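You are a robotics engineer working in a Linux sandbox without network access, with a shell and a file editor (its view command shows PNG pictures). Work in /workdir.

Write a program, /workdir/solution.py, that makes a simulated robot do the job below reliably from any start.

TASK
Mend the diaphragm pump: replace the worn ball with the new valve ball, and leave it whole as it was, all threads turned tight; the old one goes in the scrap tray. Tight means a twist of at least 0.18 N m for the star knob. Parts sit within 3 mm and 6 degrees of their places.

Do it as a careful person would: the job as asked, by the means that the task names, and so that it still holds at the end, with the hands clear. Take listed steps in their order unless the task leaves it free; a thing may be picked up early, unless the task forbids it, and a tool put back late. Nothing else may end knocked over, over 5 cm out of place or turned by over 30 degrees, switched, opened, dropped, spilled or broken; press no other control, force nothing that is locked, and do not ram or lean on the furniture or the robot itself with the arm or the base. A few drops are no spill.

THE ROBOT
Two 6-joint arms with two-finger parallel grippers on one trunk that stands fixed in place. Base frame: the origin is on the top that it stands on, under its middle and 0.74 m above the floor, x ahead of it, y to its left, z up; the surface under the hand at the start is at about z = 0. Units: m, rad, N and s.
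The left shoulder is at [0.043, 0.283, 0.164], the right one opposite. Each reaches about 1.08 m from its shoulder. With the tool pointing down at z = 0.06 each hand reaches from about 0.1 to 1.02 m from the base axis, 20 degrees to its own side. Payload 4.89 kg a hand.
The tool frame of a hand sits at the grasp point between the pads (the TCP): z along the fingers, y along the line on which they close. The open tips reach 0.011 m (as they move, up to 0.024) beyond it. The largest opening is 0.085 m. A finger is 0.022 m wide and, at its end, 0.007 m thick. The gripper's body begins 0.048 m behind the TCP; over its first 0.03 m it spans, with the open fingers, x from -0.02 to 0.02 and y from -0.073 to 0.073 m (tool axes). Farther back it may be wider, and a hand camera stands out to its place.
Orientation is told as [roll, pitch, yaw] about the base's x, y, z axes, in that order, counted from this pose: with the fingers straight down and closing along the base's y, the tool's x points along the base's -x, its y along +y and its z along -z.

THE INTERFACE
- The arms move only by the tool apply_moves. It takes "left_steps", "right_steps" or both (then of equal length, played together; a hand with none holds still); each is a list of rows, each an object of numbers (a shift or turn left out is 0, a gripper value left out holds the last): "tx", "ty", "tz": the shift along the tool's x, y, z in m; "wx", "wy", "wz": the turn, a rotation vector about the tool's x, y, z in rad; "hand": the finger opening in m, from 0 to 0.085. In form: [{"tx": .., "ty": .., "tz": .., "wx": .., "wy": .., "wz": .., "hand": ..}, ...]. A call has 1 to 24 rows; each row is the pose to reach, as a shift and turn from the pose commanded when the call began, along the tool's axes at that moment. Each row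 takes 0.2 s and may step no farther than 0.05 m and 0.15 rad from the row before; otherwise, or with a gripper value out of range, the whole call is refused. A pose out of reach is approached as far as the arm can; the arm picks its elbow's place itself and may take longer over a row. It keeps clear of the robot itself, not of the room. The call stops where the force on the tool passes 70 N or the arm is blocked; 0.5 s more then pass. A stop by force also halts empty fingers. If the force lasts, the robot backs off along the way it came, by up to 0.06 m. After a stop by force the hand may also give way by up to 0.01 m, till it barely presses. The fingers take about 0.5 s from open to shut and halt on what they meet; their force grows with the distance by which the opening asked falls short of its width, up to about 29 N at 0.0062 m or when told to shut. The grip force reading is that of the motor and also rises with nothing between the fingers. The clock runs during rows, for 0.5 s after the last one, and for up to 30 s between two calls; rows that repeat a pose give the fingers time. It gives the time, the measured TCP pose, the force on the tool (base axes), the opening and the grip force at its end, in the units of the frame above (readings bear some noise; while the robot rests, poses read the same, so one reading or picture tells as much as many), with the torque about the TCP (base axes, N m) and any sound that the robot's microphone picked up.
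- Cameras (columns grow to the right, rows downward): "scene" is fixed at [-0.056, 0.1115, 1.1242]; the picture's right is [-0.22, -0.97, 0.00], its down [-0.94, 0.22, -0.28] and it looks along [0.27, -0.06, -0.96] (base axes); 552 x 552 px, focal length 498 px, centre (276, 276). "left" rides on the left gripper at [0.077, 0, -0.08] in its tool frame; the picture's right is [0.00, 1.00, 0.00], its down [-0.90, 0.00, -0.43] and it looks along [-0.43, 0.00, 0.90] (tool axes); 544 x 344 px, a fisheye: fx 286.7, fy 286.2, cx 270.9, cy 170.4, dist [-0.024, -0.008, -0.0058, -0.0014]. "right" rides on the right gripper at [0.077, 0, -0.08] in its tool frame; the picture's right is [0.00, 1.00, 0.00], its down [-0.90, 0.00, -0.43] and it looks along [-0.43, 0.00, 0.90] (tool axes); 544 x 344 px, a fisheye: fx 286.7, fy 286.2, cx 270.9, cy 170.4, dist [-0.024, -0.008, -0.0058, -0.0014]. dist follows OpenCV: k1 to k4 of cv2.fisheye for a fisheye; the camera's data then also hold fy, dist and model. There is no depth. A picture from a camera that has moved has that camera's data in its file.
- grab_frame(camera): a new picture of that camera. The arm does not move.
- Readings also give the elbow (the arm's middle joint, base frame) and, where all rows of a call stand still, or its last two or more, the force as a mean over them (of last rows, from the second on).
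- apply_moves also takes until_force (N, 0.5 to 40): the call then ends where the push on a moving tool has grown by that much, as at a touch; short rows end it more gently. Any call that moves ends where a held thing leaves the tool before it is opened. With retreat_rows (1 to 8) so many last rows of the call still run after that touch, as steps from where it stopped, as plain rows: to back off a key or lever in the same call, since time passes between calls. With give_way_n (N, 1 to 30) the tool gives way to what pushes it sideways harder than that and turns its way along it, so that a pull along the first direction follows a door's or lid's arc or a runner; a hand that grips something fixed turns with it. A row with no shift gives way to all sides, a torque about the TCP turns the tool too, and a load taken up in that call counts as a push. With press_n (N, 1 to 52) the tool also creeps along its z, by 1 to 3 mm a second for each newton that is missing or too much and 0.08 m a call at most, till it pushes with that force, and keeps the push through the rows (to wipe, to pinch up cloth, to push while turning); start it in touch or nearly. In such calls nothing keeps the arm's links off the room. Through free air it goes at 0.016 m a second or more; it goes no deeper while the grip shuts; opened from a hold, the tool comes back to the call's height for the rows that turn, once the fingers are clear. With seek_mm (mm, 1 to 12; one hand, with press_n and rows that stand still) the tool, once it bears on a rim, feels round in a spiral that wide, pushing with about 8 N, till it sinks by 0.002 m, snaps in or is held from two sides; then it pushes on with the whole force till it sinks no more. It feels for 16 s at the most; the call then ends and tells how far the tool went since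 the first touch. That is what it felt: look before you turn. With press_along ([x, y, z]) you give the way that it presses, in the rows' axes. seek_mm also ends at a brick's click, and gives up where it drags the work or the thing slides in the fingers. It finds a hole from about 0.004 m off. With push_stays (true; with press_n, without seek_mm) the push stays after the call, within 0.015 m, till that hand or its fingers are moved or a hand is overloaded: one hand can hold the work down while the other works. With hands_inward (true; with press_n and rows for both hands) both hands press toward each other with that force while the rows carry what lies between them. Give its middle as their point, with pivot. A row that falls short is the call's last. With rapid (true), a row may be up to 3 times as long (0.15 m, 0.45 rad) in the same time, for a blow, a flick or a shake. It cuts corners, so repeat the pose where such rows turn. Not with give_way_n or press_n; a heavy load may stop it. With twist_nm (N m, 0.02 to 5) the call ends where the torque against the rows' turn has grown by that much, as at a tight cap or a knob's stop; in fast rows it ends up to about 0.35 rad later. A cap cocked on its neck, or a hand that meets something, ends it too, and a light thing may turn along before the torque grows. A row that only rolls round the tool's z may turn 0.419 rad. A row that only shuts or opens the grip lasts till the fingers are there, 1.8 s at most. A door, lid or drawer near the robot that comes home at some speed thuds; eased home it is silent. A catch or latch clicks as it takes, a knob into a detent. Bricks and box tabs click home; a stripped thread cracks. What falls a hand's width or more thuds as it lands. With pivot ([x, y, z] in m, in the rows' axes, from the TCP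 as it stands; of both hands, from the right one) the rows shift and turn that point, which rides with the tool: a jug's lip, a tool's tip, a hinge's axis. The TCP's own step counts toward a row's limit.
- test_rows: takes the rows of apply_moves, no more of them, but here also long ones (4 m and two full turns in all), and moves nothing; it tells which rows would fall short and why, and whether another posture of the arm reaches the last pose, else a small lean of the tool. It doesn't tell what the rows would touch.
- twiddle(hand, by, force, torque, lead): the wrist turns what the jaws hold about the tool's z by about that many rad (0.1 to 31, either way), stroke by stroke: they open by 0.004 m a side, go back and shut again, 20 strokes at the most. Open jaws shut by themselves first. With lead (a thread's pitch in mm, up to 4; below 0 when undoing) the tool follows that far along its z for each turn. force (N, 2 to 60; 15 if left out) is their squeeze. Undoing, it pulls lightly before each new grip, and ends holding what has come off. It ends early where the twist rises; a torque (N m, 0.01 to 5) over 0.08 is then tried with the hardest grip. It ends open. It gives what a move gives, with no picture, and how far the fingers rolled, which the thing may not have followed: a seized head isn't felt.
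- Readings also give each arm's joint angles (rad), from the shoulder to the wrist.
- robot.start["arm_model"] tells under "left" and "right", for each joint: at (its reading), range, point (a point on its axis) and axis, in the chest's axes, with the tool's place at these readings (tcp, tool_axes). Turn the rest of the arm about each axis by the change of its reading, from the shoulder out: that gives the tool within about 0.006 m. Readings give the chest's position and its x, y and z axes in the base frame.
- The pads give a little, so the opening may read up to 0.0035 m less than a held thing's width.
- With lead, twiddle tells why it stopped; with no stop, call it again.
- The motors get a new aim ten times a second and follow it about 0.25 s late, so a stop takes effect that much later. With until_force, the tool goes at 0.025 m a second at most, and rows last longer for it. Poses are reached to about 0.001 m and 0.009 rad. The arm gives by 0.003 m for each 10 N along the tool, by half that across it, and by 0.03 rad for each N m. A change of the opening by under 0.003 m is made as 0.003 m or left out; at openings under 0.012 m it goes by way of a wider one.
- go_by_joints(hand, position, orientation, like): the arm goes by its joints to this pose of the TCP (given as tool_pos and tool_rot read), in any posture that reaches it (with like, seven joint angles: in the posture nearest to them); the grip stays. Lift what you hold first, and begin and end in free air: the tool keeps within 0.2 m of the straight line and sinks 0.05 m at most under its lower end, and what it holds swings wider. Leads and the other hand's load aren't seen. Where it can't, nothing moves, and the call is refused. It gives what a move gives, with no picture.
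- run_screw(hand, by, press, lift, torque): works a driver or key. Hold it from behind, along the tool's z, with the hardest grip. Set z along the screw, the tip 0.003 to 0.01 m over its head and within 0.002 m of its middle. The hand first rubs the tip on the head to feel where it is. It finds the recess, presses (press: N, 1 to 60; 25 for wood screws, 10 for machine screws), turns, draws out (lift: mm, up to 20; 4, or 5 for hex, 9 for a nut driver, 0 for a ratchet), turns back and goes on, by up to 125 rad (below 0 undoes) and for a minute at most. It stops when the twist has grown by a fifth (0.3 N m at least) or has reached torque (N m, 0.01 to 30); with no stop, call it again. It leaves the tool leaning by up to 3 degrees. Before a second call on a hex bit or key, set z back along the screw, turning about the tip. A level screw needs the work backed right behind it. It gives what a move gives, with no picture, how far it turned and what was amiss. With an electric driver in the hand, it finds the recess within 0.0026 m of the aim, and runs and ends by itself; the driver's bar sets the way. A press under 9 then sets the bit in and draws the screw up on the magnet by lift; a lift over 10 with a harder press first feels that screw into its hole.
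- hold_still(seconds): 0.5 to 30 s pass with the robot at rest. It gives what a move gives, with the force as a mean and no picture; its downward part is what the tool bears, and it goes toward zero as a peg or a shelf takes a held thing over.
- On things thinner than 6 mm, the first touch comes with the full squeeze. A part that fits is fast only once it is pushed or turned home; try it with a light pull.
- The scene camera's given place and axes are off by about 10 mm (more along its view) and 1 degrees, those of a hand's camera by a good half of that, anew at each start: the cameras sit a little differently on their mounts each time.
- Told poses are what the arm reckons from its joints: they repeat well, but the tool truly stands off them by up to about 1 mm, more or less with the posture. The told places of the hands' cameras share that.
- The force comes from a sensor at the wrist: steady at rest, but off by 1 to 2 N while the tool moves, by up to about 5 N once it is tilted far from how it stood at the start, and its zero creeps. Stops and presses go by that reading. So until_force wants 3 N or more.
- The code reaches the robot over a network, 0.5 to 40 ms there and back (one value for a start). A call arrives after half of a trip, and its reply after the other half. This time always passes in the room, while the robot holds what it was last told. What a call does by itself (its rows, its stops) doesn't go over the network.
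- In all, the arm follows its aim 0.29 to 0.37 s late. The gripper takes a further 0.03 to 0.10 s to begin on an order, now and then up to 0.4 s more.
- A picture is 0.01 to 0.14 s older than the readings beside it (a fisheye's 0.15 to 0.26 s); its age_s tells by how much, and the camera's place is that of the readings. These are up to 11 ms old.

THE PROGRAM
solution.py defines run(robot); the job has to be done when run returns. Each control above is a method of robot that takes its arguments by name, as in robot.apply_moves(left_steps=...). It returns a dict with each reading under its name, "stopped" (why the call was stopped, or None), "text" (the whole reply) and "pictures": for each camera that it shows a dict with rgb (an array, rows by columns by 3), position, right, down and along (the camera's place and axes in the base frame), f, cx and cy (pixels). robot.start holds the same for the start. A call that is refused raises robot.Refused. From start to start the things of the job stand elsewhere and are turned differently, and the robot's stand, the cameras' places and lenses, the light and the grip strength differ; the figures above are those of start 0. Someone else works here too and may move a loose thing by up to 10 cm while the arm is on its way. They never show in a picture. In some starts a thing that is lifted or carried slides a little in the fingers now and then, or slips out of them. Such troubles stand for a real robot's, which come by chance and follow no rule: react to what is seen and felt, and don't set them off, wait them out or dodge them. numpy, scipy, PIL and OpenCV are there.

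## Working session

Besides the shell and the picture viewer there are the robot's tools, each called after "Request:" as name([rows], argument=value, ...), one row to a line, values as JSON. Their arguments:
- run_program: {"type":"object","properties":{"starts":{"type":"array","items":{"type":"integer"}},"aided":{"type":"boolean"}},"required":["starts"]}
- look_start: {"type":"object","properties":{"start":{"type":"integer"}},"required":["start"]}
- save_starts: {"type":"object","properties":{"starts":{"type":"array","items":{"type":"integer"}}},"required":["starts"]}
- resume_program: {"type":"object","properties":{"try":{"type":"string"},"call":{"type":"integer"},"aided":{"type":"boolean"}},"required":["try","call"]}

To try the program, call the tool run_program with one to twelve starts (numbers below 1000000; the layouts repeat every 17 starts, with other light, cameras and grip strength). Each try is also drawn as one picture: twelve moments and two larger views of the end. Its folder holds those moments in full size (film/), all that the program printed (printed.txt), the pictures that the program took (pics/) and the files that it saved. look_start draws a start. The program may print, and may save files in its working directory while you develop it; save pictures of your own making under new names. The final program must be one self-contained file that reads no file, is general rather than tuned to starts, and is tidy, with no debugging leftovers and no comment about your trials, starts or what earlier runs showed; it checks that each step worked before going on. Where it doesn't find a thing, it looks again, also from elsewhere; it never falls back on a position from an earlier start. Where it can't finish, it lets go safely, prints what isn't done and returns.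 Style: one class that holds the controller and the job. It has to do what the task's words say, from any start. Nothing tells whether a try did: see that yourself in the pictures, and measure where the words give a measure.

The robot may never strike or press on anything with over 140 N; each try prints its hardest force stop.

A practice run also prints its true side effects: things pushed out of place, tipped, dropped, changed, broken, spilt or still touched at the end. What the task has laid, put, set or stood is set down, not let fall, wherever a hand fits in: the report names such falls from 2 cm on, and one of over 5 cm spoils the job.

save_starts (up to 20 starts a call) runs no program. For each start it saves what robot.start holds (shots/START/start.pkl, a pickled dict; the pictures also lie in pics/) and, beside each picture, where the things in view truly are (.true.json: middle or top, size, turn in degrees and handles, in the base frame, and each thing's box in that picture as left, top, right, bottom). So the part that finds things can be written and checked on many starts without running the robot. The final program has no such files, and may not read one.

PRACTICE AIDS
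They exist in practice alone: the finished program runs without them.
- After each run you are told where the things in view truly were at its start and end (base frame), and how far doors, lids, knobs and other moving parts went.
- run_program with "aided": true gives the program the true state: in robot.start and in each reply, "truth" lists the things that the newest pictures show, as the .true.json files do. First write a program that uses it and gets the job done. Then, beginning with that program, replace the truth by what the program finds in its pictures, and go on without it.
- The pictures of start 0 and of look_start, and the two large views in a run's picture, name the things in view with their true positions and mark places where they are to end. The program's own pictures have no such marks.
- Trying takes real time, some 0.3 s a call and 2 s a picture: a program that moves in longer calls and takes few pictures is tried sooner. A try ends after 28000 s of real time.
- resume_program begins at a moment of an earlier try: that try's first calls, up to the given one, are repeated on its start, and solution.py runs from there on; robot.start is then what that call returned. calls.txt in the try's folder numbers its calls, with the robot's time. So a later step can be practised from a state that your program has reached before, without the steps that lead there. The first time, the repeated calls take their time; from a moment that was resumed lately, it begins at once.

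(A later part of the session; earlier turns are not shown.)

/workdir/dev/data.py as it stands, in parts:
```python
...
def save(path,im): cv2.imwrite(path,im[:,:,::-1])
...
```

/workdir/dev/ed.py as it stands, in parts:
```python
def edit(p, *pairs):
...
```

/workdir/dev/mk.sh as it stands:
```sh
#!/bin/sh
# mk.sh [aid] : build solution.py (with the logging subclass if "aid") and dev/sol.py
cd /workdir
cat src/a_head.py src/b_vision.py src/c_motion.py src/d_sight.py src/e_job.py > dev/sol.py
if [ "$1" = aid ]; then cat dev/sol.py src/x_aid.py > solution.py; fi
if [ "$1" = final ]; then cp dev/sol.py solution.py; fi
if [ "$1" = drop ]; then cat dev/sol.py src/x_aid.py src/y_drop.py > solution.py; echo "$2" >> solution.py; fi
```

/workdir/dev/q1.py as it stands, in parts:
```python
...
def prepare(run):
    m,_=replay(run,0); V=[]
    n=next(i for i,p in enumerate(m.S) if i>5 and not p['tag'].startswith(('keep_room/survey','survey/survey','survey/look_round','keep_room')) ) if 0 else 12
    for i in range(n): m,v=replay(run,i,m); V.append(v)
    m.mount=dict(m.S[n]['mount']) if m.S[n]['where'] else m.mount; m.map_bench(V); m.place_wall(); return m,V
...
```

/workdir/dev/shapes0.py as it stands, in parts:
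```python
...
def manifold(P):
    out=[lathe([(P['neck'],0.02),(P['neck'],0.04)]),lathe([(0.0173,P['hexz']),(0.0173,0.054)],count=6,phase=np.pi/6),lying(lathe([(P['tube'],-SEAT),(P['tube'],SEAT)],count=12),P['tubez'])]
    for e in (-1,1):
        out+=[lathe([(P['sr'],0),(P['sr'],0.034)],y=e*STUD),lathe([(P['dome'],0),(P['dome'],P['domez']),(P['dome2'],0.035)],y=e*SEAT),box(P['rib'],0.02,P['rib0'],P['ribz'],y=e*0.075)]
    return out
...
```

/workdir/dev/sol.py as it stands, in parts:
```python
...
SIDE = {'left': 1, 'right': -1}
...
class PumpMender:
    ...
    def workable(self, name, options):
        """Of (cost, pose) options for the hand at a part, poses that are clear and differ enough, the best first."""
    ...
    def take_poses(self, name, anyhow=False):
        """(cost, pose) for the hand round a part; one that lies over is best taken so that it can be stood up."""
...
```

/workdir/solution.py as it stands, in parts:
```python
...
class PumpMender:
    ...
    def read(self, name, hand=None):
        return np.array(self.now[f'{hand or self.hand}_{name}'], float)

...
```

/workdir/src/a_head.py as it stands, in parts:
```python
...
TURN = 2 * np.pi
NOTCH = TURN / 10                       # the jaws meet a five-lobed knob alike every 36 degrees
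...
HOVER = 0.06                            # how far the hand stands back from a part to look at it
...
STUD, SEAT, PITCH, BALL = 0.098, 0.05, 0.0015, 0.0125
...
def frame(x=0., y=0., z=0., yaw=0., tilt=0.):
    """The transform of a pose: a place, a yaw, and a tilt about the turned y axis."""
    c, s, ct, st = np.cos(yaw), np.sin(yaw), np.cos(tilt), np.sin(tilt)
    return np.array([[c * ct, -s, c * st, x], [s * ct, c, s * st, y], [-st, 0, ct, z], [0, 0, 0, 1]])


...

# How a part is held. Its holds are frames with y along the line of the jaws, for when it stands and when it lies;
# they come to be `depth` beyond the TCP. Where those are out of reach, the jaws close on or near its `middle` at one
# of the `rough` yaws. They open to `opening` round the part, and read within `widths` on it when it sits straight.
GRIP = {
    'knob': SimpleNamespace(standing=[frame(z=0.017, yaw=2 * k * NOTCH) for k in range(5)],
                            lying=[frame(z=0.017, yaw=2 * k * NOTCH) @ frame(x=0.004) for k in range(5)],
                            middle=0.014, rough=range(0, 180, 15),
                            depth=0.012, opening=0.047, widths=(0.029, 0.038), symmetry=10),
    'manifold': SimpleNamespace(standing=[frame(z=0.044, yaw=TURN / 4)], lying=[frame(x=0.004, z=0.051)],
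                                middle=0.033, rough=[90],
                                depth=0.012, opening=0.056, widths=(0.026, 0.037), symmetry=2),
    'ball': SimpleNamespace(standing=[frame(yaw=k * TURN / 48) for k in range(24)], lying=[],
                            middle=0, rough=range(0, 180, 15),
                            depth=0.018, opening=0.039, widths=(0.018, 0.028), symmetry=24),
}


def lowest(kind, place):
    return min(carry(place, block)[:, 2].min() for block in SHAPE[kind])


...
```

```bash
cd /workdir && sed -n '657,665p;727,736p;819,829p' runs/028_start150/log.txt | cut -c1-260
```

```text
 922.8 HOVER manifold right held None [0.018, -0.213, 0.027, 3.171, 0.611]
 923.9     hold_still 0 {'seconds': 0.5} right [-0.0172, -0.2136, 0.0769, 3.1775, 0.611] w 0.0573 F [0.1, 1.8, 0.3] T [-0.28, 0.06, -0.15]  
 923.9 LOOK 79 look_again/look_again/look manifold
 923.9 AGAIN manifold [-0.026, -0.214, 0.021] err [-2.8, -1.5, 0.2] yaw -0.3 tilt 90/90 [(0.55, 0.0)]
 926.0     apply_moves 3 {} right [-0.0026, -0.2138, 0.056, 3.1752, 0.609] w 0.056 F [0.2, 1.9, 0.2] T [-0.29, 0.05, -0.16]  
 927.0     apply_moves 12 {'until_force': 4} right [-0.0021, -0.2129, 0.0557, 3.1752, 0.609] w 0.056 F [1.1, 1.7, 0.9] T [-0.28, 0.07, -0.16] stopped in row 2 (right hand): the force on the tool changed by as much as was asked; the commanded pose now lies on t
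 927.9     apply_moves 1 {} right [-0.003, -0.2126, 0.0556, 3.1742, 0.611] w 0.056 F [1.4, 1.3, 1.0] T [-0.33, 0.06, -0.2]  
 929.8     apply_moves 6 {} right [-0.037, -0.2137, 0.105, 3.1742, 0.609] w 0.0563 F [0.8, 2.2, -0.8] T [-0.31, 0.06, -0.2]  
 929.8 TAKE manifold False BALKED
1001.6 HOVER manifold right held None [0.017, -0.213, 0.027, 0.03, -0.611]
1002.6     hold_still 0 {'seconds': 0.5} right [-0.0181, -0.2141, 0.0769, 0.0291, -0.607] w 0.0563 F [1.1, 2.3, -0.2] T [-0.32, 0.14, -0.18]  
1002.6 LOOK 90 look_again/look_again/look manifold
1002.6 AGAIN manifold [-0.027, -0.214, 0.021] err [-2.4, -0.9, 0.2] yaw -0.3 tilt 90/90 [(0.04, 0.0)]
1004.0     apply_moves 3 {} right [-0.0038, -0.213, 0.0567, 0.0291, -0.607] w 0.0563 F [-0.8, 3.2, 1.9] T [-0.34, 0.02, -0.19]  
1005.0     apply_moves 1 {} right [-0.0028, -0.2137, 0.056, 0.03, -0.607] w 0.0563 F [-0.8, 2.4, 2.4] T [-0.26, 0.04, -0.14]  
1006.0     apply_moves 12 {'until_force': 4} right [-0.002, -0.2139, 0.0553, 0.0291, -0.609] w 0.056 F [1.2, 2.4, 0.0] T [-0.27, 0.03, -0.17] stopped in row 2 (right hand): the force on the tool changed by as much as was asked; the commanded pose now lies on t
1006.9     apply_moves 1 {} right [-0.0021, -0.2138, 0.0556, 0.0291, -0.609] w 0.056 F [1.2, 2.3, 0.0] T [-0.3, 0.04, -0.19]  
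1008.8     apply_moves 6 {} right [-0.0375, -0.2153, 0.1042, 0.031, -0.616] w 0.0563 F [1.0, 1.7, -0.2] T [-0.24, 0.13, -0.17]  
1008.8 TAKE manifold False BALKED
1165.3 HOVER manifold left held None [0.03, -0.213, 0.028, -3.115, -0.524]
1166.4     hold_still 0 {'seconds': 0.5} left [0.0596, -0.2125, 0.0796, -3.115, -0.524] w 0.056 F [-0.1, -0.7, -0.3] T [0.07, 0.04, -0.02]  
1166.4 LOOK 101 look_again/look_again/look manifold
1166.4 AGAIN manifold [-0.027, -0.215, 0.021] err [-2.6, -1.5, 0.2] yaw -0.5 tilt 90/90 [(-0.14, 0.0)]
1167.8     apply_moves 3 {} left [0.0465, -0.2132, 0.0576, -3.115, -0.524] w 0.056 F [-0.8, -1.0, -0.4] T [0.09, -0.05, -0.04]  
1168.7     apply_moves 1 {} left [0.0465, -0.2131, 0.0577, -3.116, -0.524] w 0.056 F [-0.9, -1.3, -0.3] T [0.12, -0.07, -0.06]  
1169.6     apply_moves 1 {} left [0.0484, -0.2131, 0.0579, -3.115, -0.524] w 0.056 F [-0.8, -1.1, -0.7] T [0.14, -0.03, -0.07]  
1172.7     apply_moves 12 {'until_force': 4} left [0.0295, -0.2132, 0.0276, -3.115, -0.524] w 0.056 F [-0.6, -1.5, 0.3] T [0.17, -0.07, -0.06]  
1174.5     apply_moves 1 {} left [0.0298, -0.213, 0.0275, -3.116, -0.52] w 0.0346 F [-0.7, -1.7, 0.2] T [0.05, -0.13, -0.05]  
1176.4     apply_moves 6 {} left [0.0595, -0.2128, 0.0797, -3.116, -0.519] w 0.0346 F [-1.1, -1.0, -4.7] T [0.1, -0.12, -0.06]  
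1176.4 TAKE manifold True 
```

```bash
cd /workdir && grep -hE "BALKED" runs/027_*/log.txt runs/028_*/log.txt | awk '{print $3,$4}' | sort | uniq -c; grep -c "" /dev/null; for f in runs/027_* runs/028_*; do echo -n "$(basename $f): "; grep -E "SEARCH" $f/log.txt | awk '{print $3}' | tr -d '[' | sort | uniq -c | tr '\n' ' '; echo; done
```

```text
      5 manifold False
0
027_start129: 
027_start130:      11 first       1 manifold 
027_start131:       1 manifold 
027_start132: 
027_start133: 
027_start134: 
027_start135: 
027_start136: 
027_start137:      29 manifold 
027_start138:       4 first       1 manifold 
027_start139:       4 first 
027_start140: 
028_start141:       3 first       1 manifold       3 second 
028_start142:       3 manifold      10 second 
028_start143:       1 manifold       2 second 
028_start144:       8 manifold       3 second 
028_start145:       1 manifold       1 second 
028_start146:       3 manifold 
028_start147:       1 manifold       1 second 
028_start148:       1 first       3 manifold       1 second 
028_start149:       3 second 
028_start150:       7 manifold       4 second 
028_start151:       1 manifold       4 second 
028_start154:       1 manifold       1 second 
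```

```bash
cd /workdir/dev && cat > /tmp/h2.py <<'EOF'
from q1 import *
import sol
def show(run,i):
    m,_=prepare(run)
    p=[p for p in m.S if p['where']][-1] if i is None else m.S[i]
    m.where={k:v.copy() for k,v in p['where'].items()}; m.held=None
    P=m.where['manifold']
    print(run,i,'manifold',np.round(P[:3,3],3),'up',np.round(P[:3,2],2),'axis',np.round(P[:3,1],2))
    for hand in SIDE:
      m.hand=hand
      for anyhow in (False,True):
        t=time.time()
        w=list(itertools.islice(m.workable('manifold',m.take_poses('manifold',anyhow)),20))
        print('   ',hand,anyhow,len(w),[(int(round(np.degrees(x[3]))),int(round(np.degrees(x[4]))),int(x[2]*1000)) for x in w[:7]],'%.1fs'%(time.time()-t))
for s in (145,147,148,154): show(f'028_start{s}',None)
m,_=prepare('028_start150')
for i,p in enumerate(m.S):
    if 'look_again' in p['tag'] and 'manifold' in p['tag'] and p['where'] and 590<p['clock']<700 and 'look_round' not in p['tag']: first=i
show('028_start150',first); show('028_start150',79)
EOF
PYTHONPATH=.:$PYTHONPATH python3 /tmp/h2.py
```

```text
028_start145 None manifold [0.374 0.209 0.   ] up [0. 0. 1.] axis [0.05 1.   0.  ]
    left False 0 [] 0.2s
    left True 9 [(-3, 0, 63), (-3, -10, 62), (-3, -20, 62), (-183, 15, 62), (-3, -30, 61), (-183, 25, 61), (-3, 10, 62)] 1.0s
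    right False 0 [] 0.2s
    right True 9 [(-3, 0, 63), (-3, -10, 62), (-3, -20, 62), (177, 15, 62), (-3, -30, 61), (177, 25, 61), (177, 35, 60)] 1.2s
028_start147 None manifold [ 0.225 -0.048  0.   ] up [0. 0. 1.] axis [-0.01  1.    0.  ]
    left False 0 [] 0.3s
    left True 12 [(1, 10, 62), (-179, -10, 62), (1, 20, 62), (-179, -20, 62), (1, 30, 61), (1, 0, 63), (-179, -30, 61)] 1.0s
    right False 0 [] 0.4s
    right True 12 [(1, 10, 62), (181, -10, 62), (1, 20, 62), (181, -20, 62), (1, 30, 61), (1, 0, 63), (181, -30, 61)] 1.2s
028_start148 None manifold [0.29  0.245 0.   ] up [0. 0. 1.] axis [-0.34  0.94  0.  ]
    left False 0 [] 0.3s
    left True 7 [(20, 0, 63), (20, 10, 62), (20, -10, 62), (-160, 5, 62), (-160, 15, 62), (20, -20, 62), (-160, 25, 61)] 1.4s
    right False 0 [] 0.3s
    right True 8 [(20, 0, 63), (20, -10, 62), (20, -20, 62), (200, 10, 62), (200, 20, 62), (20, 10, 62), (200, 30, 61)] 0.7s
028_start154 None manifold [ 0.326 -0.145  0.021] up [0.25 0.97 0.  ] axis [-0.97  0.25  0.  ]
    left False 0 [] 0.2s
    left True 0 [] 0.8s
    right False 0 [] 0.2s
    right True 0 [] 0.6s
028_start150 52 manifold [-0.095 -0.188  0.054] up [ 0. -0. -1.] axis [0.04 1.   0.  ]
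    left False 0 [] 0.2s
    left True 4 [(-92, 15, 32), (-92, 25, 31), (-92, 35, 30), (-92, 5, 32)] 0.6s
    right False 0 [] 0.1s
    right True 2 [(88, -10, 32), (88, 0, 33)] 0.5s
028_start150 79 manifold [-0.026 -0.214  0.021] up [1.   0.03 0.  ] axis [-0.03  1.    0.  ]
    left False 8 [(-178, -30, 27), (-178, -20, 28), (2, 30, 27), (-178, -10, 29), (2, 20, 28), (2, 10, 29), (-178, 0, 29)] 0.2s
    left True 12 [(-178, -30, 27), (-178, -20, 28), (2, 30, 27), (-178, -10, 29), (2, 20, 28), (2, 10, 29), (-178, 0, 29)] 0.8s
    right False 4 [(182, -30, 27), (2, 30, 27), (182, -20, 28), (2, 20, 28)] 0.2s
    right True 8 [(182, -30, 27), (2, 30, 27), (182, -20, 28), (2, 20, 28), (-88, -15, 32), (92, 15, 32), (-88, -5, 33)] 0.8s
```

```bash
cd /workdir && dev/mk.sh drop "LEFT = {'manifold': 2}; LEAST_Z = 0.1; LOUD = False; WHOLE = False; PATIENCE = 3000" && python3 -c "import ast;ast.parse(open('solution.py').read())"
```

```text
(no output)
```

Request:
run_program(starts=[155,156,157,158,159,160,161,162,163,164,165,166], aided=true)

```text
start 155: the program ran to its end; ended at 2334 s after 1168 calls; force stops 0; side effects: none; picture: runs/029_start155/film.png
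truly, at the start (base frame, m): valve ball middle [0.071, -0.13, 0.013], turned -61.0 degrees; outlet manifold middle [0.165, 0.05, 0.149], turned -90.0 degrees; star knob middle [0.165, 0.147, 0.167], turned -90.0 degrees; star knob middle [0.165, -0.049, 0.167], turned -90.0 degrees; scrap tray top [0.26, -0.21, 0.004], turned -90.0 degrees; leaflet middle [0.517, 0.139, 0.133], turned -83.0 degrees
truly, at the end (base frame, m): valve ball middle [0.165, 0.1, 0.133], turned -90.0 degrees; valve ball middle [0.165, 0.0, 0.133], turned -91.0 degrees; outlet manifold middle [0.236, 0.074, 0.026], turned -82.0 degrees; star knob middle [0.252, 0.216, 0.011], turned 141.0 degrees; star knob middle [0.234, -0.108, 0.011], turned -38.0 degrees; worn ball middle [0.259, -0.212, 0.017], turned -91.0 degrees; scrap tray top [0.26, -0.21, 0.004], turned -90.0 degrees
the manifold slipped out
END 2334 cpu 705

start 156: the program ran to its end; ended at 2581 s after 1529 calls; force stops 0; side effects: none; picture: runs/029_start156/film.png
truly, at the start (base frame, m): valve ball middle [0.277, -0.048, 0.013], turned 137.0 degrees; outlet manifold middle [0.135, -0.05, 0.149], turned 90.0 degrees; star knob middle [0.135, -0.147, 0.167], turned 90.0 degrees; star knob middle [0.135, 0.049, 0.167], turned 90.0 degrees; scrap tray top [0.04, 0.21, 0.004], turned 90.0 degrees
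truly, at the end (base frame, m): valve ball middle [0.135, -0.1, 0.133], turned 90.0 degrees; valve ball middle [0.135, 0.0, 0.133], turned 134.0 degrees; outlet manifold middle [0.057, -0.078, 0.034], turned 80.0 degrees; star knob middle [0.234, -0.198, 0.011], turned -179.0 degrees; star knob middle [0.072, 0.109, 0.011], turned 69.0 degrees; worn ball middle [0.041, 0.212, 0.017], turned 30.0 degrees; scrap tray top [0.04, 0.21, 0.004], turned 90.0 degrees; diaphragms carton middle [-0.33, -0.58, 0.025], turned 95.0 degrees
the manifold slipped out
the manifold slipped out
END 2581 cpu 433

start 157: the program ran to its end; ended at 2119 s after 1001 calls; force stops 0; side effects: none; picture: runs/029_start157/film.png
truly, at the start (base frame, m): valve ball middle [0.051, -0.067, 0.013], turned -44.0 degrees; outlet manifold middle [0.165, 0.05, 0.149], turned -90.0 degrees; star knob middle [0.165, 0.147, 0.167], turned -90.0 degrees; star knob middle [0.165, -0.049, 0.167], turned -90.0 degrees; scrap tray top [0.227, -0.18, 0.004], turned 93.0 degrees; leaflet middle [0.487, -0.021, 0.133], turned -79.0 degrees
truly, at the end (base frame, m): valve ball middle [0.165, 0.1, 0.133], turned -90.0 degrees; valve ball middle [0.165, 0.0, 0.133], turned -56.0 degrees; outlet manifold middle [0.346, 0.047, 0.021], turned -89.0 degrees; star knob middle [0.28, 0.207, 0.011], turned -38.0 degrees; star knob middle [0.386, -0.058, 0.014], turned -20.0 degrees; worn ball middle [0.229, -0.183, 0.017], turned -86.0 degrees; scrap tray top [0.227, -0.18, 0.004], turned 93.0 degrees
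the manifold slipped out
the manifold slipped out
END 2119 cpu 928

start 158: the program ran to its end; ended at 865 s after 507 calls; force stops 0; side effects: none; picture: runs/029_start158/film.png
truly, at the start (base frame, m): valve ball middle [0.04, 0.095, 0.013], turned -82.0 degrees; outlet manifold middle [0.165, 0.05, 0.149], turned -90.0 degrees; star knob middle [0.165, 0.147, 0.167], turned -90.0 degrees; star knob middle [0.165, -0.049, 0.167], turned -90.0 degrees; scrap tray top [0.26, -0.21, 0.004], turned -90.0 degrees; leaflet middle [0.523, 0.042, 0.133], turned -79.0 degrees
truly, at the end (base frame, m): outlet manifold middle [0.165, 0.05, 0.149], turned -90.0 degrees; star knob middle [0.28, 0.206, 0.011], turned -38.0 degrees; star knob middle [0.206, -0.086, 0.015], turned -2.0 degrees; worn ball middle [0.261, -0.213, 0.017], turned -91.0 degrees; scrap tray top [0.26, -0.213, 0.004], turned -88.0 degrees
the manifold slipped out
the manifold slipped out
END 865 cpu 102

start 159: the program ran to its end; ended at 1294 s after 666 calls; force stops 0; side effects: none; picture: runs/029_start159/film.png
truly, at the start (base frame, m): valve ball middle [0.047, -0.181, 0.013], turned 46.0 degrees; outlet manifold middle [0.165, 0.05, 0.149], turned -90.0 degrees; star knob middle [0.165, 0.147, 0.167], turned -90.0 degrees; star knob middle [0.165, -0.049, 0.167], turned -90.0 degrees; scrap tray top [0.26, -0.21, 0.004], turned -90.0 degrees; leaflet middle [0.522, 0.187, 0.133], turned -90.0 degrees
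truly, at the end (base frame, m): valve ball middle [0.165, 0.1, 0.133], turned -90.0 degrees; valve ball middle [0.165, 0.0, 0.133], turned 59.0 degrees; outlet manifold middle [0.466, -0.004, 0.021], turned -70.0 degrees; star knob middle [0.234, 0.662, 0.011], turned 47.0 degrees; star knob middle [0.235, -0.107, 0.011], turned -36.0 degrees; worn ball middle [0.26, -0.213, 0.017], turned -91.0 degrees; scrap tray top [0.26, -0.21, 0.004], turned -90.0 degrees
the first knob slipped out
the manifold slipped out
END 1294 cpu 368

start 160: the program ran to its end; ended at 1182 s after 644 calls; force stops 0; side effects: none; picture: runs/029_start160/film.png
truly, at the start (base frame, m): valve ball middle [0.254, -0.1, 0.013], turned 118.0 degrees; outlet manifold middle [0.165, 0.05, 0.149], turned -90.0 degrees; star knob middle [0.165, 0.147, 0.167], turned -90.0 degrees; star knob middle [0.165, -0.049, 0.167], turned -90.0 degrees; scrap tray top [0.26, -0.21, 0.004], turned -90.0 degrees; leaflet middle [0.522, -0.026, 0.133], turned -76.0 degrees
truly, at the end (base frame, m): valve ball middle [0.165, 0.1, 0.133], turned -90.0 degrees; valve ball middle [0.165, 0.0, 0.133], turned 131.0 degrees; outlet manifold middle [0.251, 0.077, 0.023], turned -86.0 degrees; star knob middle [0.281, 0.243, 0.011], turned -2.0 degrees; star knob middle [0.334, -0.018, 0.011], turned 0.0 degrees; worn ball middle [0.259, -0.212, 0.017], turned -90.0 degrees; scrap tray top [0.26, -0.21, 0.004], turned -90.0 degrees
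the manifold slipped out
the manifold slipped out
END 1182 cpu 304

start 161: the program ran to its end; ended at 547 s after 335 calls; force stops 0; side effects: dp manifold on the floor; picture: runs/029_start161/film.png
truly, at the start (base frame, m): valve ball middle [0.253, 0.045, 0.013], turned 155.0 degrees; outlet manifold middle [0.135, -0.05, 0.149], turned 90.0 degrees; star knob middle [0.135, -0.147, 0.167], turned 90.0 degrees; star knob middle [0.135, 0.049, 0.167], turned 90.0 degrees; scrap tray top [0.04, 0.21, 0.004], turned 90.0 degrees
truly, at the end (base frame, m): valve ball middle [0.135, -0.1, 0.133], turned 90.0 degrees; valve ball middle [0.135, 0.0, 0.133], turned 162.0 degrees; outlet manifold middle [0.856, 0.362, -0.713], turned 146.0 degrees; star knob middle [-0.009, -0.145, 0.011], turned -108.0 degrees; star knob middle [0.073, 0.11, 0.011], turned 75.0 degrees; worn ball middle [0.039, 0.214, 0.017], turned 135.0 degrees; scrap tray top [0.04, 0.21, 0.004], turned 90.0 degrees
the manifold slipped out
the manifold slipped out
END 547 cpu 48

start 162: the program ran to its end; ended at 1476 s after 810 calls; force stops 0; side effects: none; picture: runs/029_start162/film.png
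truly, at the start (base frame, m): valve ball middle [0.337, 0.041, 0.013], turned -111.0 degrees; outlet manifold middle [0.165, 0.05, 0.149], turned -90.0 degrees; star knob middle [0.165, 0.147, 0.167], turned -90.0 degrees; star knob middle [0.165, -0.049, 0.167], turned -90.0 degrees; scrap tray top [0.26, -0.21, 0.004], turned -90.0 degrees; leaflet middle [0.49, 0.089, 0.133], turned -90.0 degrees; scrap tray middle [0.26, -0.21, 0.014], turned -90.0 degrees
truly, at the end (base frame, m): valve ball middle [0.165, 0.1, 0.133], turned -90.0 degrees; valve ball middle [0.165, 0.0, 0.133], turned -12.0 degrees; outlet manifold middle [0.404, 0.115, 0.021], turned -92.0 degrees; star knob middle [0.352, 0.199, 0.014], turned 178.0 degrees; star knob middle [0.273, -0.056, 0.011], turned 31.0 degrees; worn ball middle [0.259, -0.213, 0.017], turned -90.0 degrees; scrap tray top [0.26, -0.21, 0.004], turned -90.0 degrees
the manifold slipped out
END 1476 cpu 329

start 163: the program ran to its end; ended at 736 s after 445 calls; force stops 0; side effects: none; picture: runs/029_start163/film.png
truly, at the start (base frame, m): valve ball middle [0.263, -0.064, 0.013], turned 123.0 degrees; outlet manifold middle [0.165, 0.05, 0.149], turned -90.0 degrees; star knob middle [0.165, 0.147, 0.167], turned -90.0 degrees; star knob middle [0.165, -0.049, 0.167], turned -90.0 degrees; scrap tray top [0.26, -0.21, 0.004], turned -90.0 degrees; leaflet middle [0.463, 0.108, 0.133], turned -107.0 degrees; scrap tray middle [0.26, -0.21, 0.014], turned -90.0 degrees; valve seats carton middle [0.63, -0.48, 0.025], turned -93.0 degrees
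truly, at the end (base frame, m): outlet manifold middle [0.165, 0.05, 0.149], turned -90.0 degrees; star knob middle [0.34, 0.152, 0.011], turned -136.0 degrees; star knob middle [0.351, -0.179, 0.011], turned 35.0 degrees; worn ball middle [0.259, -0.212, 0.017], turned -91.0 degrees; scrap tray top [0.26, -0.21, 0.004], turned -90.0 degrees
the manifold slipped out
the manifold slipped out
END 736 cpu 82

start 164: the program ran to its end; ended at 611 s after 378 calls; force stops 0; side effects: dp manifold on the floor; dp manifold was dropped, not set down; picture: runs/029_start164/film.png
truly, at the start (base frame, m): valve ball middle [0.228, 0.176, 0.013], turned 155.0 degrees; outlet manifold middle [0.135, -0.05, 0.149], turned 90.0 degrees; star knob middle [0.135, -0.147, 0.167], turned 90.0 degrees; star knob middle [0.135, 0.049, 0.167], turned 90.0 degrees; scrap tray top [0.04, 0.21, 0.004], turned 90.0 degrees
truly, at the end (base frame, m): valve ball middle [0.135, -0.1, 0.133], turned 90.0 degrees; valve ball middle [0.135, 0.0, 0.133], turned 125.0 degrees; outlet manifold middle [1.034, 0.015, -0.719], turned 162.0 degrees; star knob middle [-0.01, -0.145, 0.011], turned -107.0 degrees; star knob middle [0.072, 0.109, 0.011], turned 72.0 degrees; worn ball middle [0.041, 0.208, 0.017], turned 44.0 degrees; scrap tray top [0.04, 0.21, 0.004], turned 90.0 degrees
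the manifold slipped out
the manifold slipped out
END 611 cpu 59

start 165: the program ran to its end; ended at 637 s after 395 calls; force stops 0; side effects: none; picture: runs/029_start165/film.png
truly, at the start (base frame, m): valve ball middle [0.251, 0.079, 0.013], turned 27.0 degrees; outlet manifold middle [0.165, 0.05, 0.149], turned -90.0 degrees; star knob middle [0.165, 0.147, 0.167], turned -90.0 degrees; star knob middle [0.165, -0.049, 0.167], turned -90.0 degrees; scrap tray top [0.26, -0.21, 0.004], turned -90.0 degrees; leaflet middle [0.424, 0.146, 0.133], turned -78.0 degrees; scrap tray middle [0.26, -0.21, 0.014], turned -90.0 degrees
truly, at the end (base frame, m): outlet manifold middle [0.165, 0.05, 0.149], turned -90.0 degrees; star knob middle [0.253, 0.216, 0.011], turned -4.0 degrees; star knob middle [0.244, -0.11, 0.011], turned -37.0 degrees; worn ball middle [0.259, -0.214, 0.017], turned -91.0 degrees; scrap tray top [0.26, -0.21, 0.004], turned -90.0 degrees; leaflet middle [0.424, 0.146, 0.133], turned -78.0 degrees
the manifold slipped out
the manifold slipped out
END 637 cpu 47

start 166: the program ran to its end; ended at 714 s after 422 calls; force stops 0; side effects: none; picture: runs/029_start166/film.png
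truly, at the start (base frame, m): valve ball middle [0.068, -0.143, 0.013], turned -35.0 degrees; outlet manifold middle [0.165, 0.05, 0.149], turned -90.0 degrees; star knob middle [0.165, 0.147, 0.167], turned -90.0 degrees; star knob middle [0.165, -0.049, 0.167], turned -90.0 degrees; scrap tray top [0.26, -0.21, 0.004], turned -90.0 degrees; leaflet middle [0.461, 0.079, 0.133], turned -89.0 degrees
truly, at the end (base frame, m): outlet manifold middle [0.165, 0.049, 0.149], turned -90.0 degrees; star knob middle [0.279, 0.205, 0.011], turned -36.0 degrees; star knob middle [0.235, -0.108, 0.011], turned -37.0 degrees; worn ball middle [0.259, -0.206, 0.017], turned -89.0 degrees; scrap tray top [0.26, -0.21, 0.004], turned -90.0 degrees
the manifold slipped out
the manifold slipped out
END 714 cpu 71
```

```bash
cd /workdir && for s in 155 156 157 159 160 162; do echo == $s; grep -E "DROP|FAILED|FOUND after.*manifold|TAKE manifold True|BALKED|PUT manifold|STOP" runs/029_start$s/log.txt | cut -c1-175 | head -12; grep -c "HOVER manifold.*None None" runs/029_start$s/log.txt; done; for s in 161 164; do echo == $s; grep -E "DROP|FAILED" runs/029_start$s/log.txt | cut -c1-175; done
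```

```text
== 155
 375.2 TAKE manifold True 
 385.0 DROP manifold from [0.286, 0.084, 0.061] to ([0.236, 0.074, 0.026], 90, 'way 0.051')
 399.5 FOUND after 3 manifold [0.263, 0.079, 0.021] err [6.4, 2.8, -4.8] yaw -0.6 tilt 90/90 [(0.54, -0.0), (0.36, 1.0)]
2307.1 FAILED close_pump () it takes too long
54
== 156
 366.6 TAKE manifold True 
 373.7 DROP manifold from [0.135, -0.049, 0.219] to ([0.135, -0.05, 0.149], 0, 'way 0.001')
 389.9 FOUND after 3 manifold [0.135, -0.05, 0.122] err [-0.5, -0.0, 0.0] yaw -0.1 tilt 0/0 []
 402.6 TAKE manifold True 
 413.2 DROP manifold from [0.041, -0.092, 0.321] to ([0.057, -0.078, 0.034], 17, 'way 0.021')
 428.4 FOUND after 3 manifold [0.063, -0.078, 0.007] err [1.5, -0.1, -3.2] yaw 0.4 tilt 15/17 [(0.75, 1.0), (0.55, -1.0)]
2568.5 FAILED close_pump () it takes too long
74
== 157
 374.1 TAKE manifold True 
 380.8 DROP manifold from [0.191, 0.052, 0.182] to ([0.165, 0.05, 0.149], 0, 'way 0.027')
 395.4 FOUND after 3 manifold [0.165, 0.051, 0.122] err [-0.2, 0.6, 0.0] yaw -0.1 tilt 0/0 []
 409.7 TAKE manifold True 
 416.6 DROP manifold from [0.204, 0.053, 0.182] to ([0.346, 0.047, 0.021], 90, 'way 0.142')
 455.6 FOUND after 6 manifold [0.318, 0.048, 0.021] err [-1.9, 1.1, 0.2] yaw 0.4 tilt 90/90 [(0.66, 0.0), (0.51, 1.0)]
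2073.4 FAILED close_pump () it takes too long
40
== 159
 190.8 STOP stopped in row 14 (left hand): the held thing left the tool; the commanded pose is now the measured one [0.279, 0.207, 0.148, 1.263, -0.0]
 576.7 TAKE manifold True 
 584.4 DROP manifold from [0.239, 0.05, 0.183] to ([0.466, -0.004, 0.021], 90, 'way 0.233')
 642.5 FOUND after 9 manifold [0.227, 0.052, 0.031] err [-266.2, 56.2, 10.2] yaw -19.9 tilt 90/90 [(0.5, -0.1), (0.4, 0.0)]
1284.2 FAILED close_pump () the manifold is nowhere to be seen
2
== 160
 354.4 TAKE manifold True 
 362.0 DROP manifold from [0.265, 0.094, 0.182] to ([0.248, 0.081, 0.037], 5, 'way 0.021')
 378.2 FOUND after 3 manifold [0.246, 0.083, 0.01] err [-0.9, 0.2, -3.7] yaw 0.1 tilt 5/5 [(0.59, 1.0), (0.34, -1.0)]
 528.9 FOUND after 3 manifold [0.246, 0.083, 0.01] err [-1.6, 1.8, 0.2] yaw -0.0 tilt 5/5 [(0.62, 1.0), (0.35, -1.0)]
 577.0 TAKE manifold True 
 603.7 FOUND after 3 manifold [0.333, 0.13, 0.0] err [-1.0, -0.5, 0.0] yaw 0.4 tilt 0/0 [(0.73, 1.0), (0.44, -1.0)]
 603.7 PUT manifold True None
 639.9 TAKE manifold True 
 650.6 DROP manifold from [0.177, 0.053, 0.182] to ([0.251, 0.077, 0.023], 85, 'way 0.078')
 687.2 FOUND after 6 manifold [0.277, 0.079, 0.021] err [2.9, 0.6, -1.8] yaw 0.2 tilt 90/85 [(0.77, 0.0), (0.47, 0.3)]
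1170.7 FAILED close_pump () practice time is up
16
== 162
 363.7 TAKE manifold True 
 371.4 DROP manifold from [0.207, 0.09, 0.182] to ([0.404, 0.115, 0.021], 90, 'way 0.198')
 774.1 FAILED take_off ('manifold',) the manifold is nowhere to be seen
1458.7 FAILED close_pump () the manifold is nowhere to be seen
2
== 161
 385.9 DROP manifold from [0.27, -0.153, 0.06] to ([0.259, -0.142, 0.027], 0, 'way 0.016')
 540.3 DROP manifold from [0.184, -0.077, 0.182] to ([0.856, 0.362, -0.713], 0, 'way 0.803')
 540.3 FAILED close_pump () on the floor
== 164
 376.5 DROP manifold from [0.224, -0.049, 0.087] to ([0.225, -0.048, 0.027], 0, 'way 0.001')
 603.7 DROP manifold from [0.216, -0.056, 0.154] to ([1.034, 0.015, -0.719], 90, 'way 0.822')
 603.7 FAILED close_pump () on the floor
```

```bash
cd /workdir && ls runs/029_start155 runs/029_start155/film | head -30; python3 - <<'EOF'
from PIL import Image
import glob
ims=[]
for r in ['029_start155','029_start156','029_start157','029_start159','029_start160','029_start162']:
    fs=sorted(glob.glob(f'runs/{r}/pics/*scene.png'))
    print(r,fs[-1:],)
    ims.append(Image.open(fs[-1]).convert('RGB'))
W=Image.new('RGB',(552*3,552*2))
for i,im in enumerate(ims): W.paste(im,(552*(i%3),552*(i//3)))
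W.save('v/c29.png')
EOF
```

```text
runs/029_start155:
calls.txt
film
film.png
log.txt
meta.pkl
pics
printed.txt
solution.py

runs/029_start155/film:
00_0s.png
01_54s.png
02_128s.png
03_207s.png
04_324s.png
05_486s.png
06_755s.png
07_964s.png
08_1189s.png
09_1484s.png
10_1931s.png
11_2334s.png
029_start155 ['runs/029_start155/pics/266_scene.png']
029_start156 ['runs/029_start156/pics/294_scene.png']
029_start157 ['runs/029_start157/pics/293_scene.png']
029_start159 ['runs/029_start159/pics/339_scene.png']
029_start160 ['runs/029_start160/pics/447_scene.png']
029_start162 ['runs/029_start162/pics/263_scene.png']
```

View /workdir/v/c29.png

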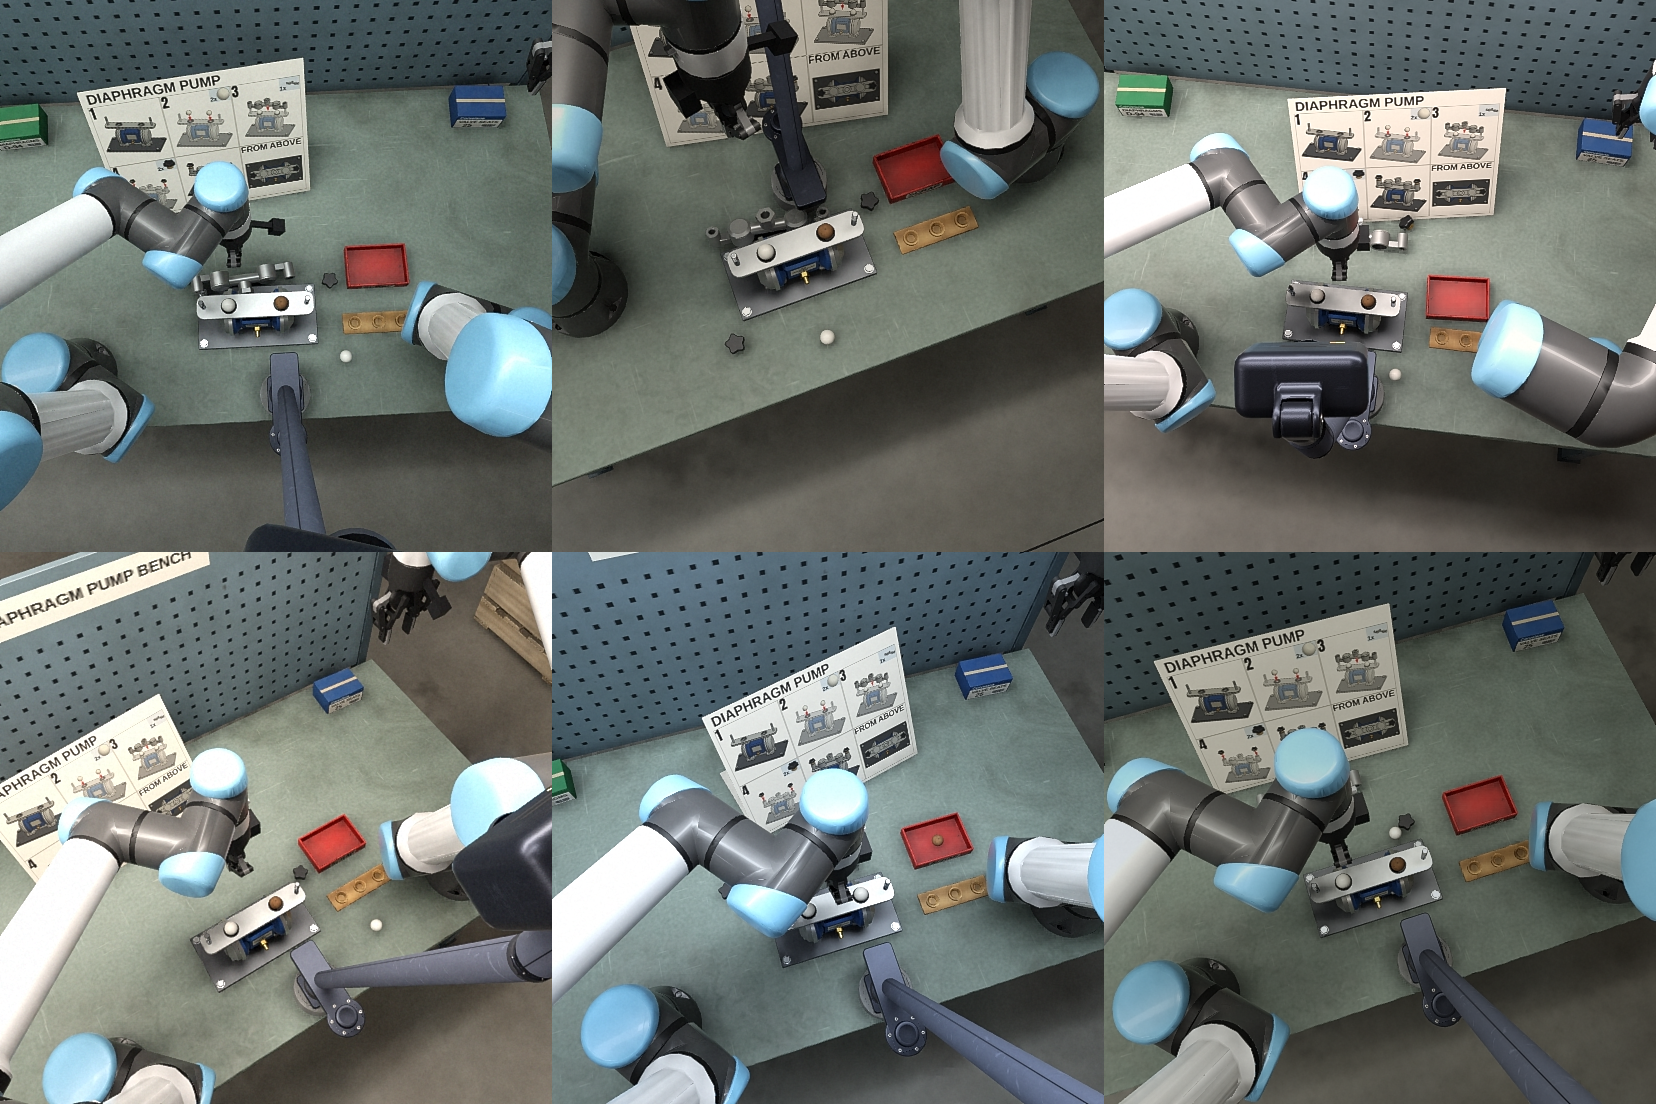

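```bash
cd /workdir/dev && cat > /tmp/e.py <<'EOF'
from ed import edit
edit('src/a_head.py',
(("# How a part is held.", "def lowest(kind, place):"),
'''# How a part is held. Its holds are frames with y along the line of the jaws, for when it stands and when it lies;
# they come to be `depth` beyond the TCP. Where those are out of reach, the jaws close at one of the `rough` yaws on or
# near its `middle`, or else on one of its `ends` to drag it. They open to `opening` round the part, and read within
# `widths` on it when it sits straight.
GRIP = {
    'knob': SimpleNamespace(standing=[frame(z=0.017, yaw=2 * k * NOTCH) for k in range(5)],
                            lying=[frame(z=0.017, yaw=2 * k * NOTCH) @ frame(x=0.004) for k in range(5)],
                            rough=range(0, 180, 15), middle=(0, 0, 0.014), ends=[],
                            depth=0.012, opening=0.047, widths=(0.029, 0.038), symmetry=10),
    'manifold': SimpleNamespace(standing=[frame(z=0.044, yaw=TURN / 4)], lying=[frame(x=0.004, z=0.051)],
                                rough=[90], middle=(0, 0, 0.033), ends=[(0, -STUD, 0.017), (0, STUD, 0.017)],
                                depth=0.012, opening=0.056, widths=(0.026, 0.037), symmetry=2),
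    'ball': SimpleNamespace(standing=[frame(yaw=k * TURN / 48) for k in range(24)], lying=[],
                            rough=range(0, 180, 15), middle=(0, 0, 0), ends=[],
                            depth=0.018, opening=0.039, widths=(0.018, 0.028), symmetry=24),
}


'''))
EOF
sed -n 1,30p ed.py
```

```text
def edit(p, *pairs):
    s=open('/workdir/'+p).read()
    for a,b in pairs:
        if isinstance(a,tuple):
            i=s.index(a[0]); j=s.index(a[1],i) if a[1] else len(s); s=s[:i]+b+s[j:]
        else:
            assert s.count(a)==1,(p,a,s.count(a)); s=s.replace(a,b)
    open('/workdir/'+p,'w').write(s)
```

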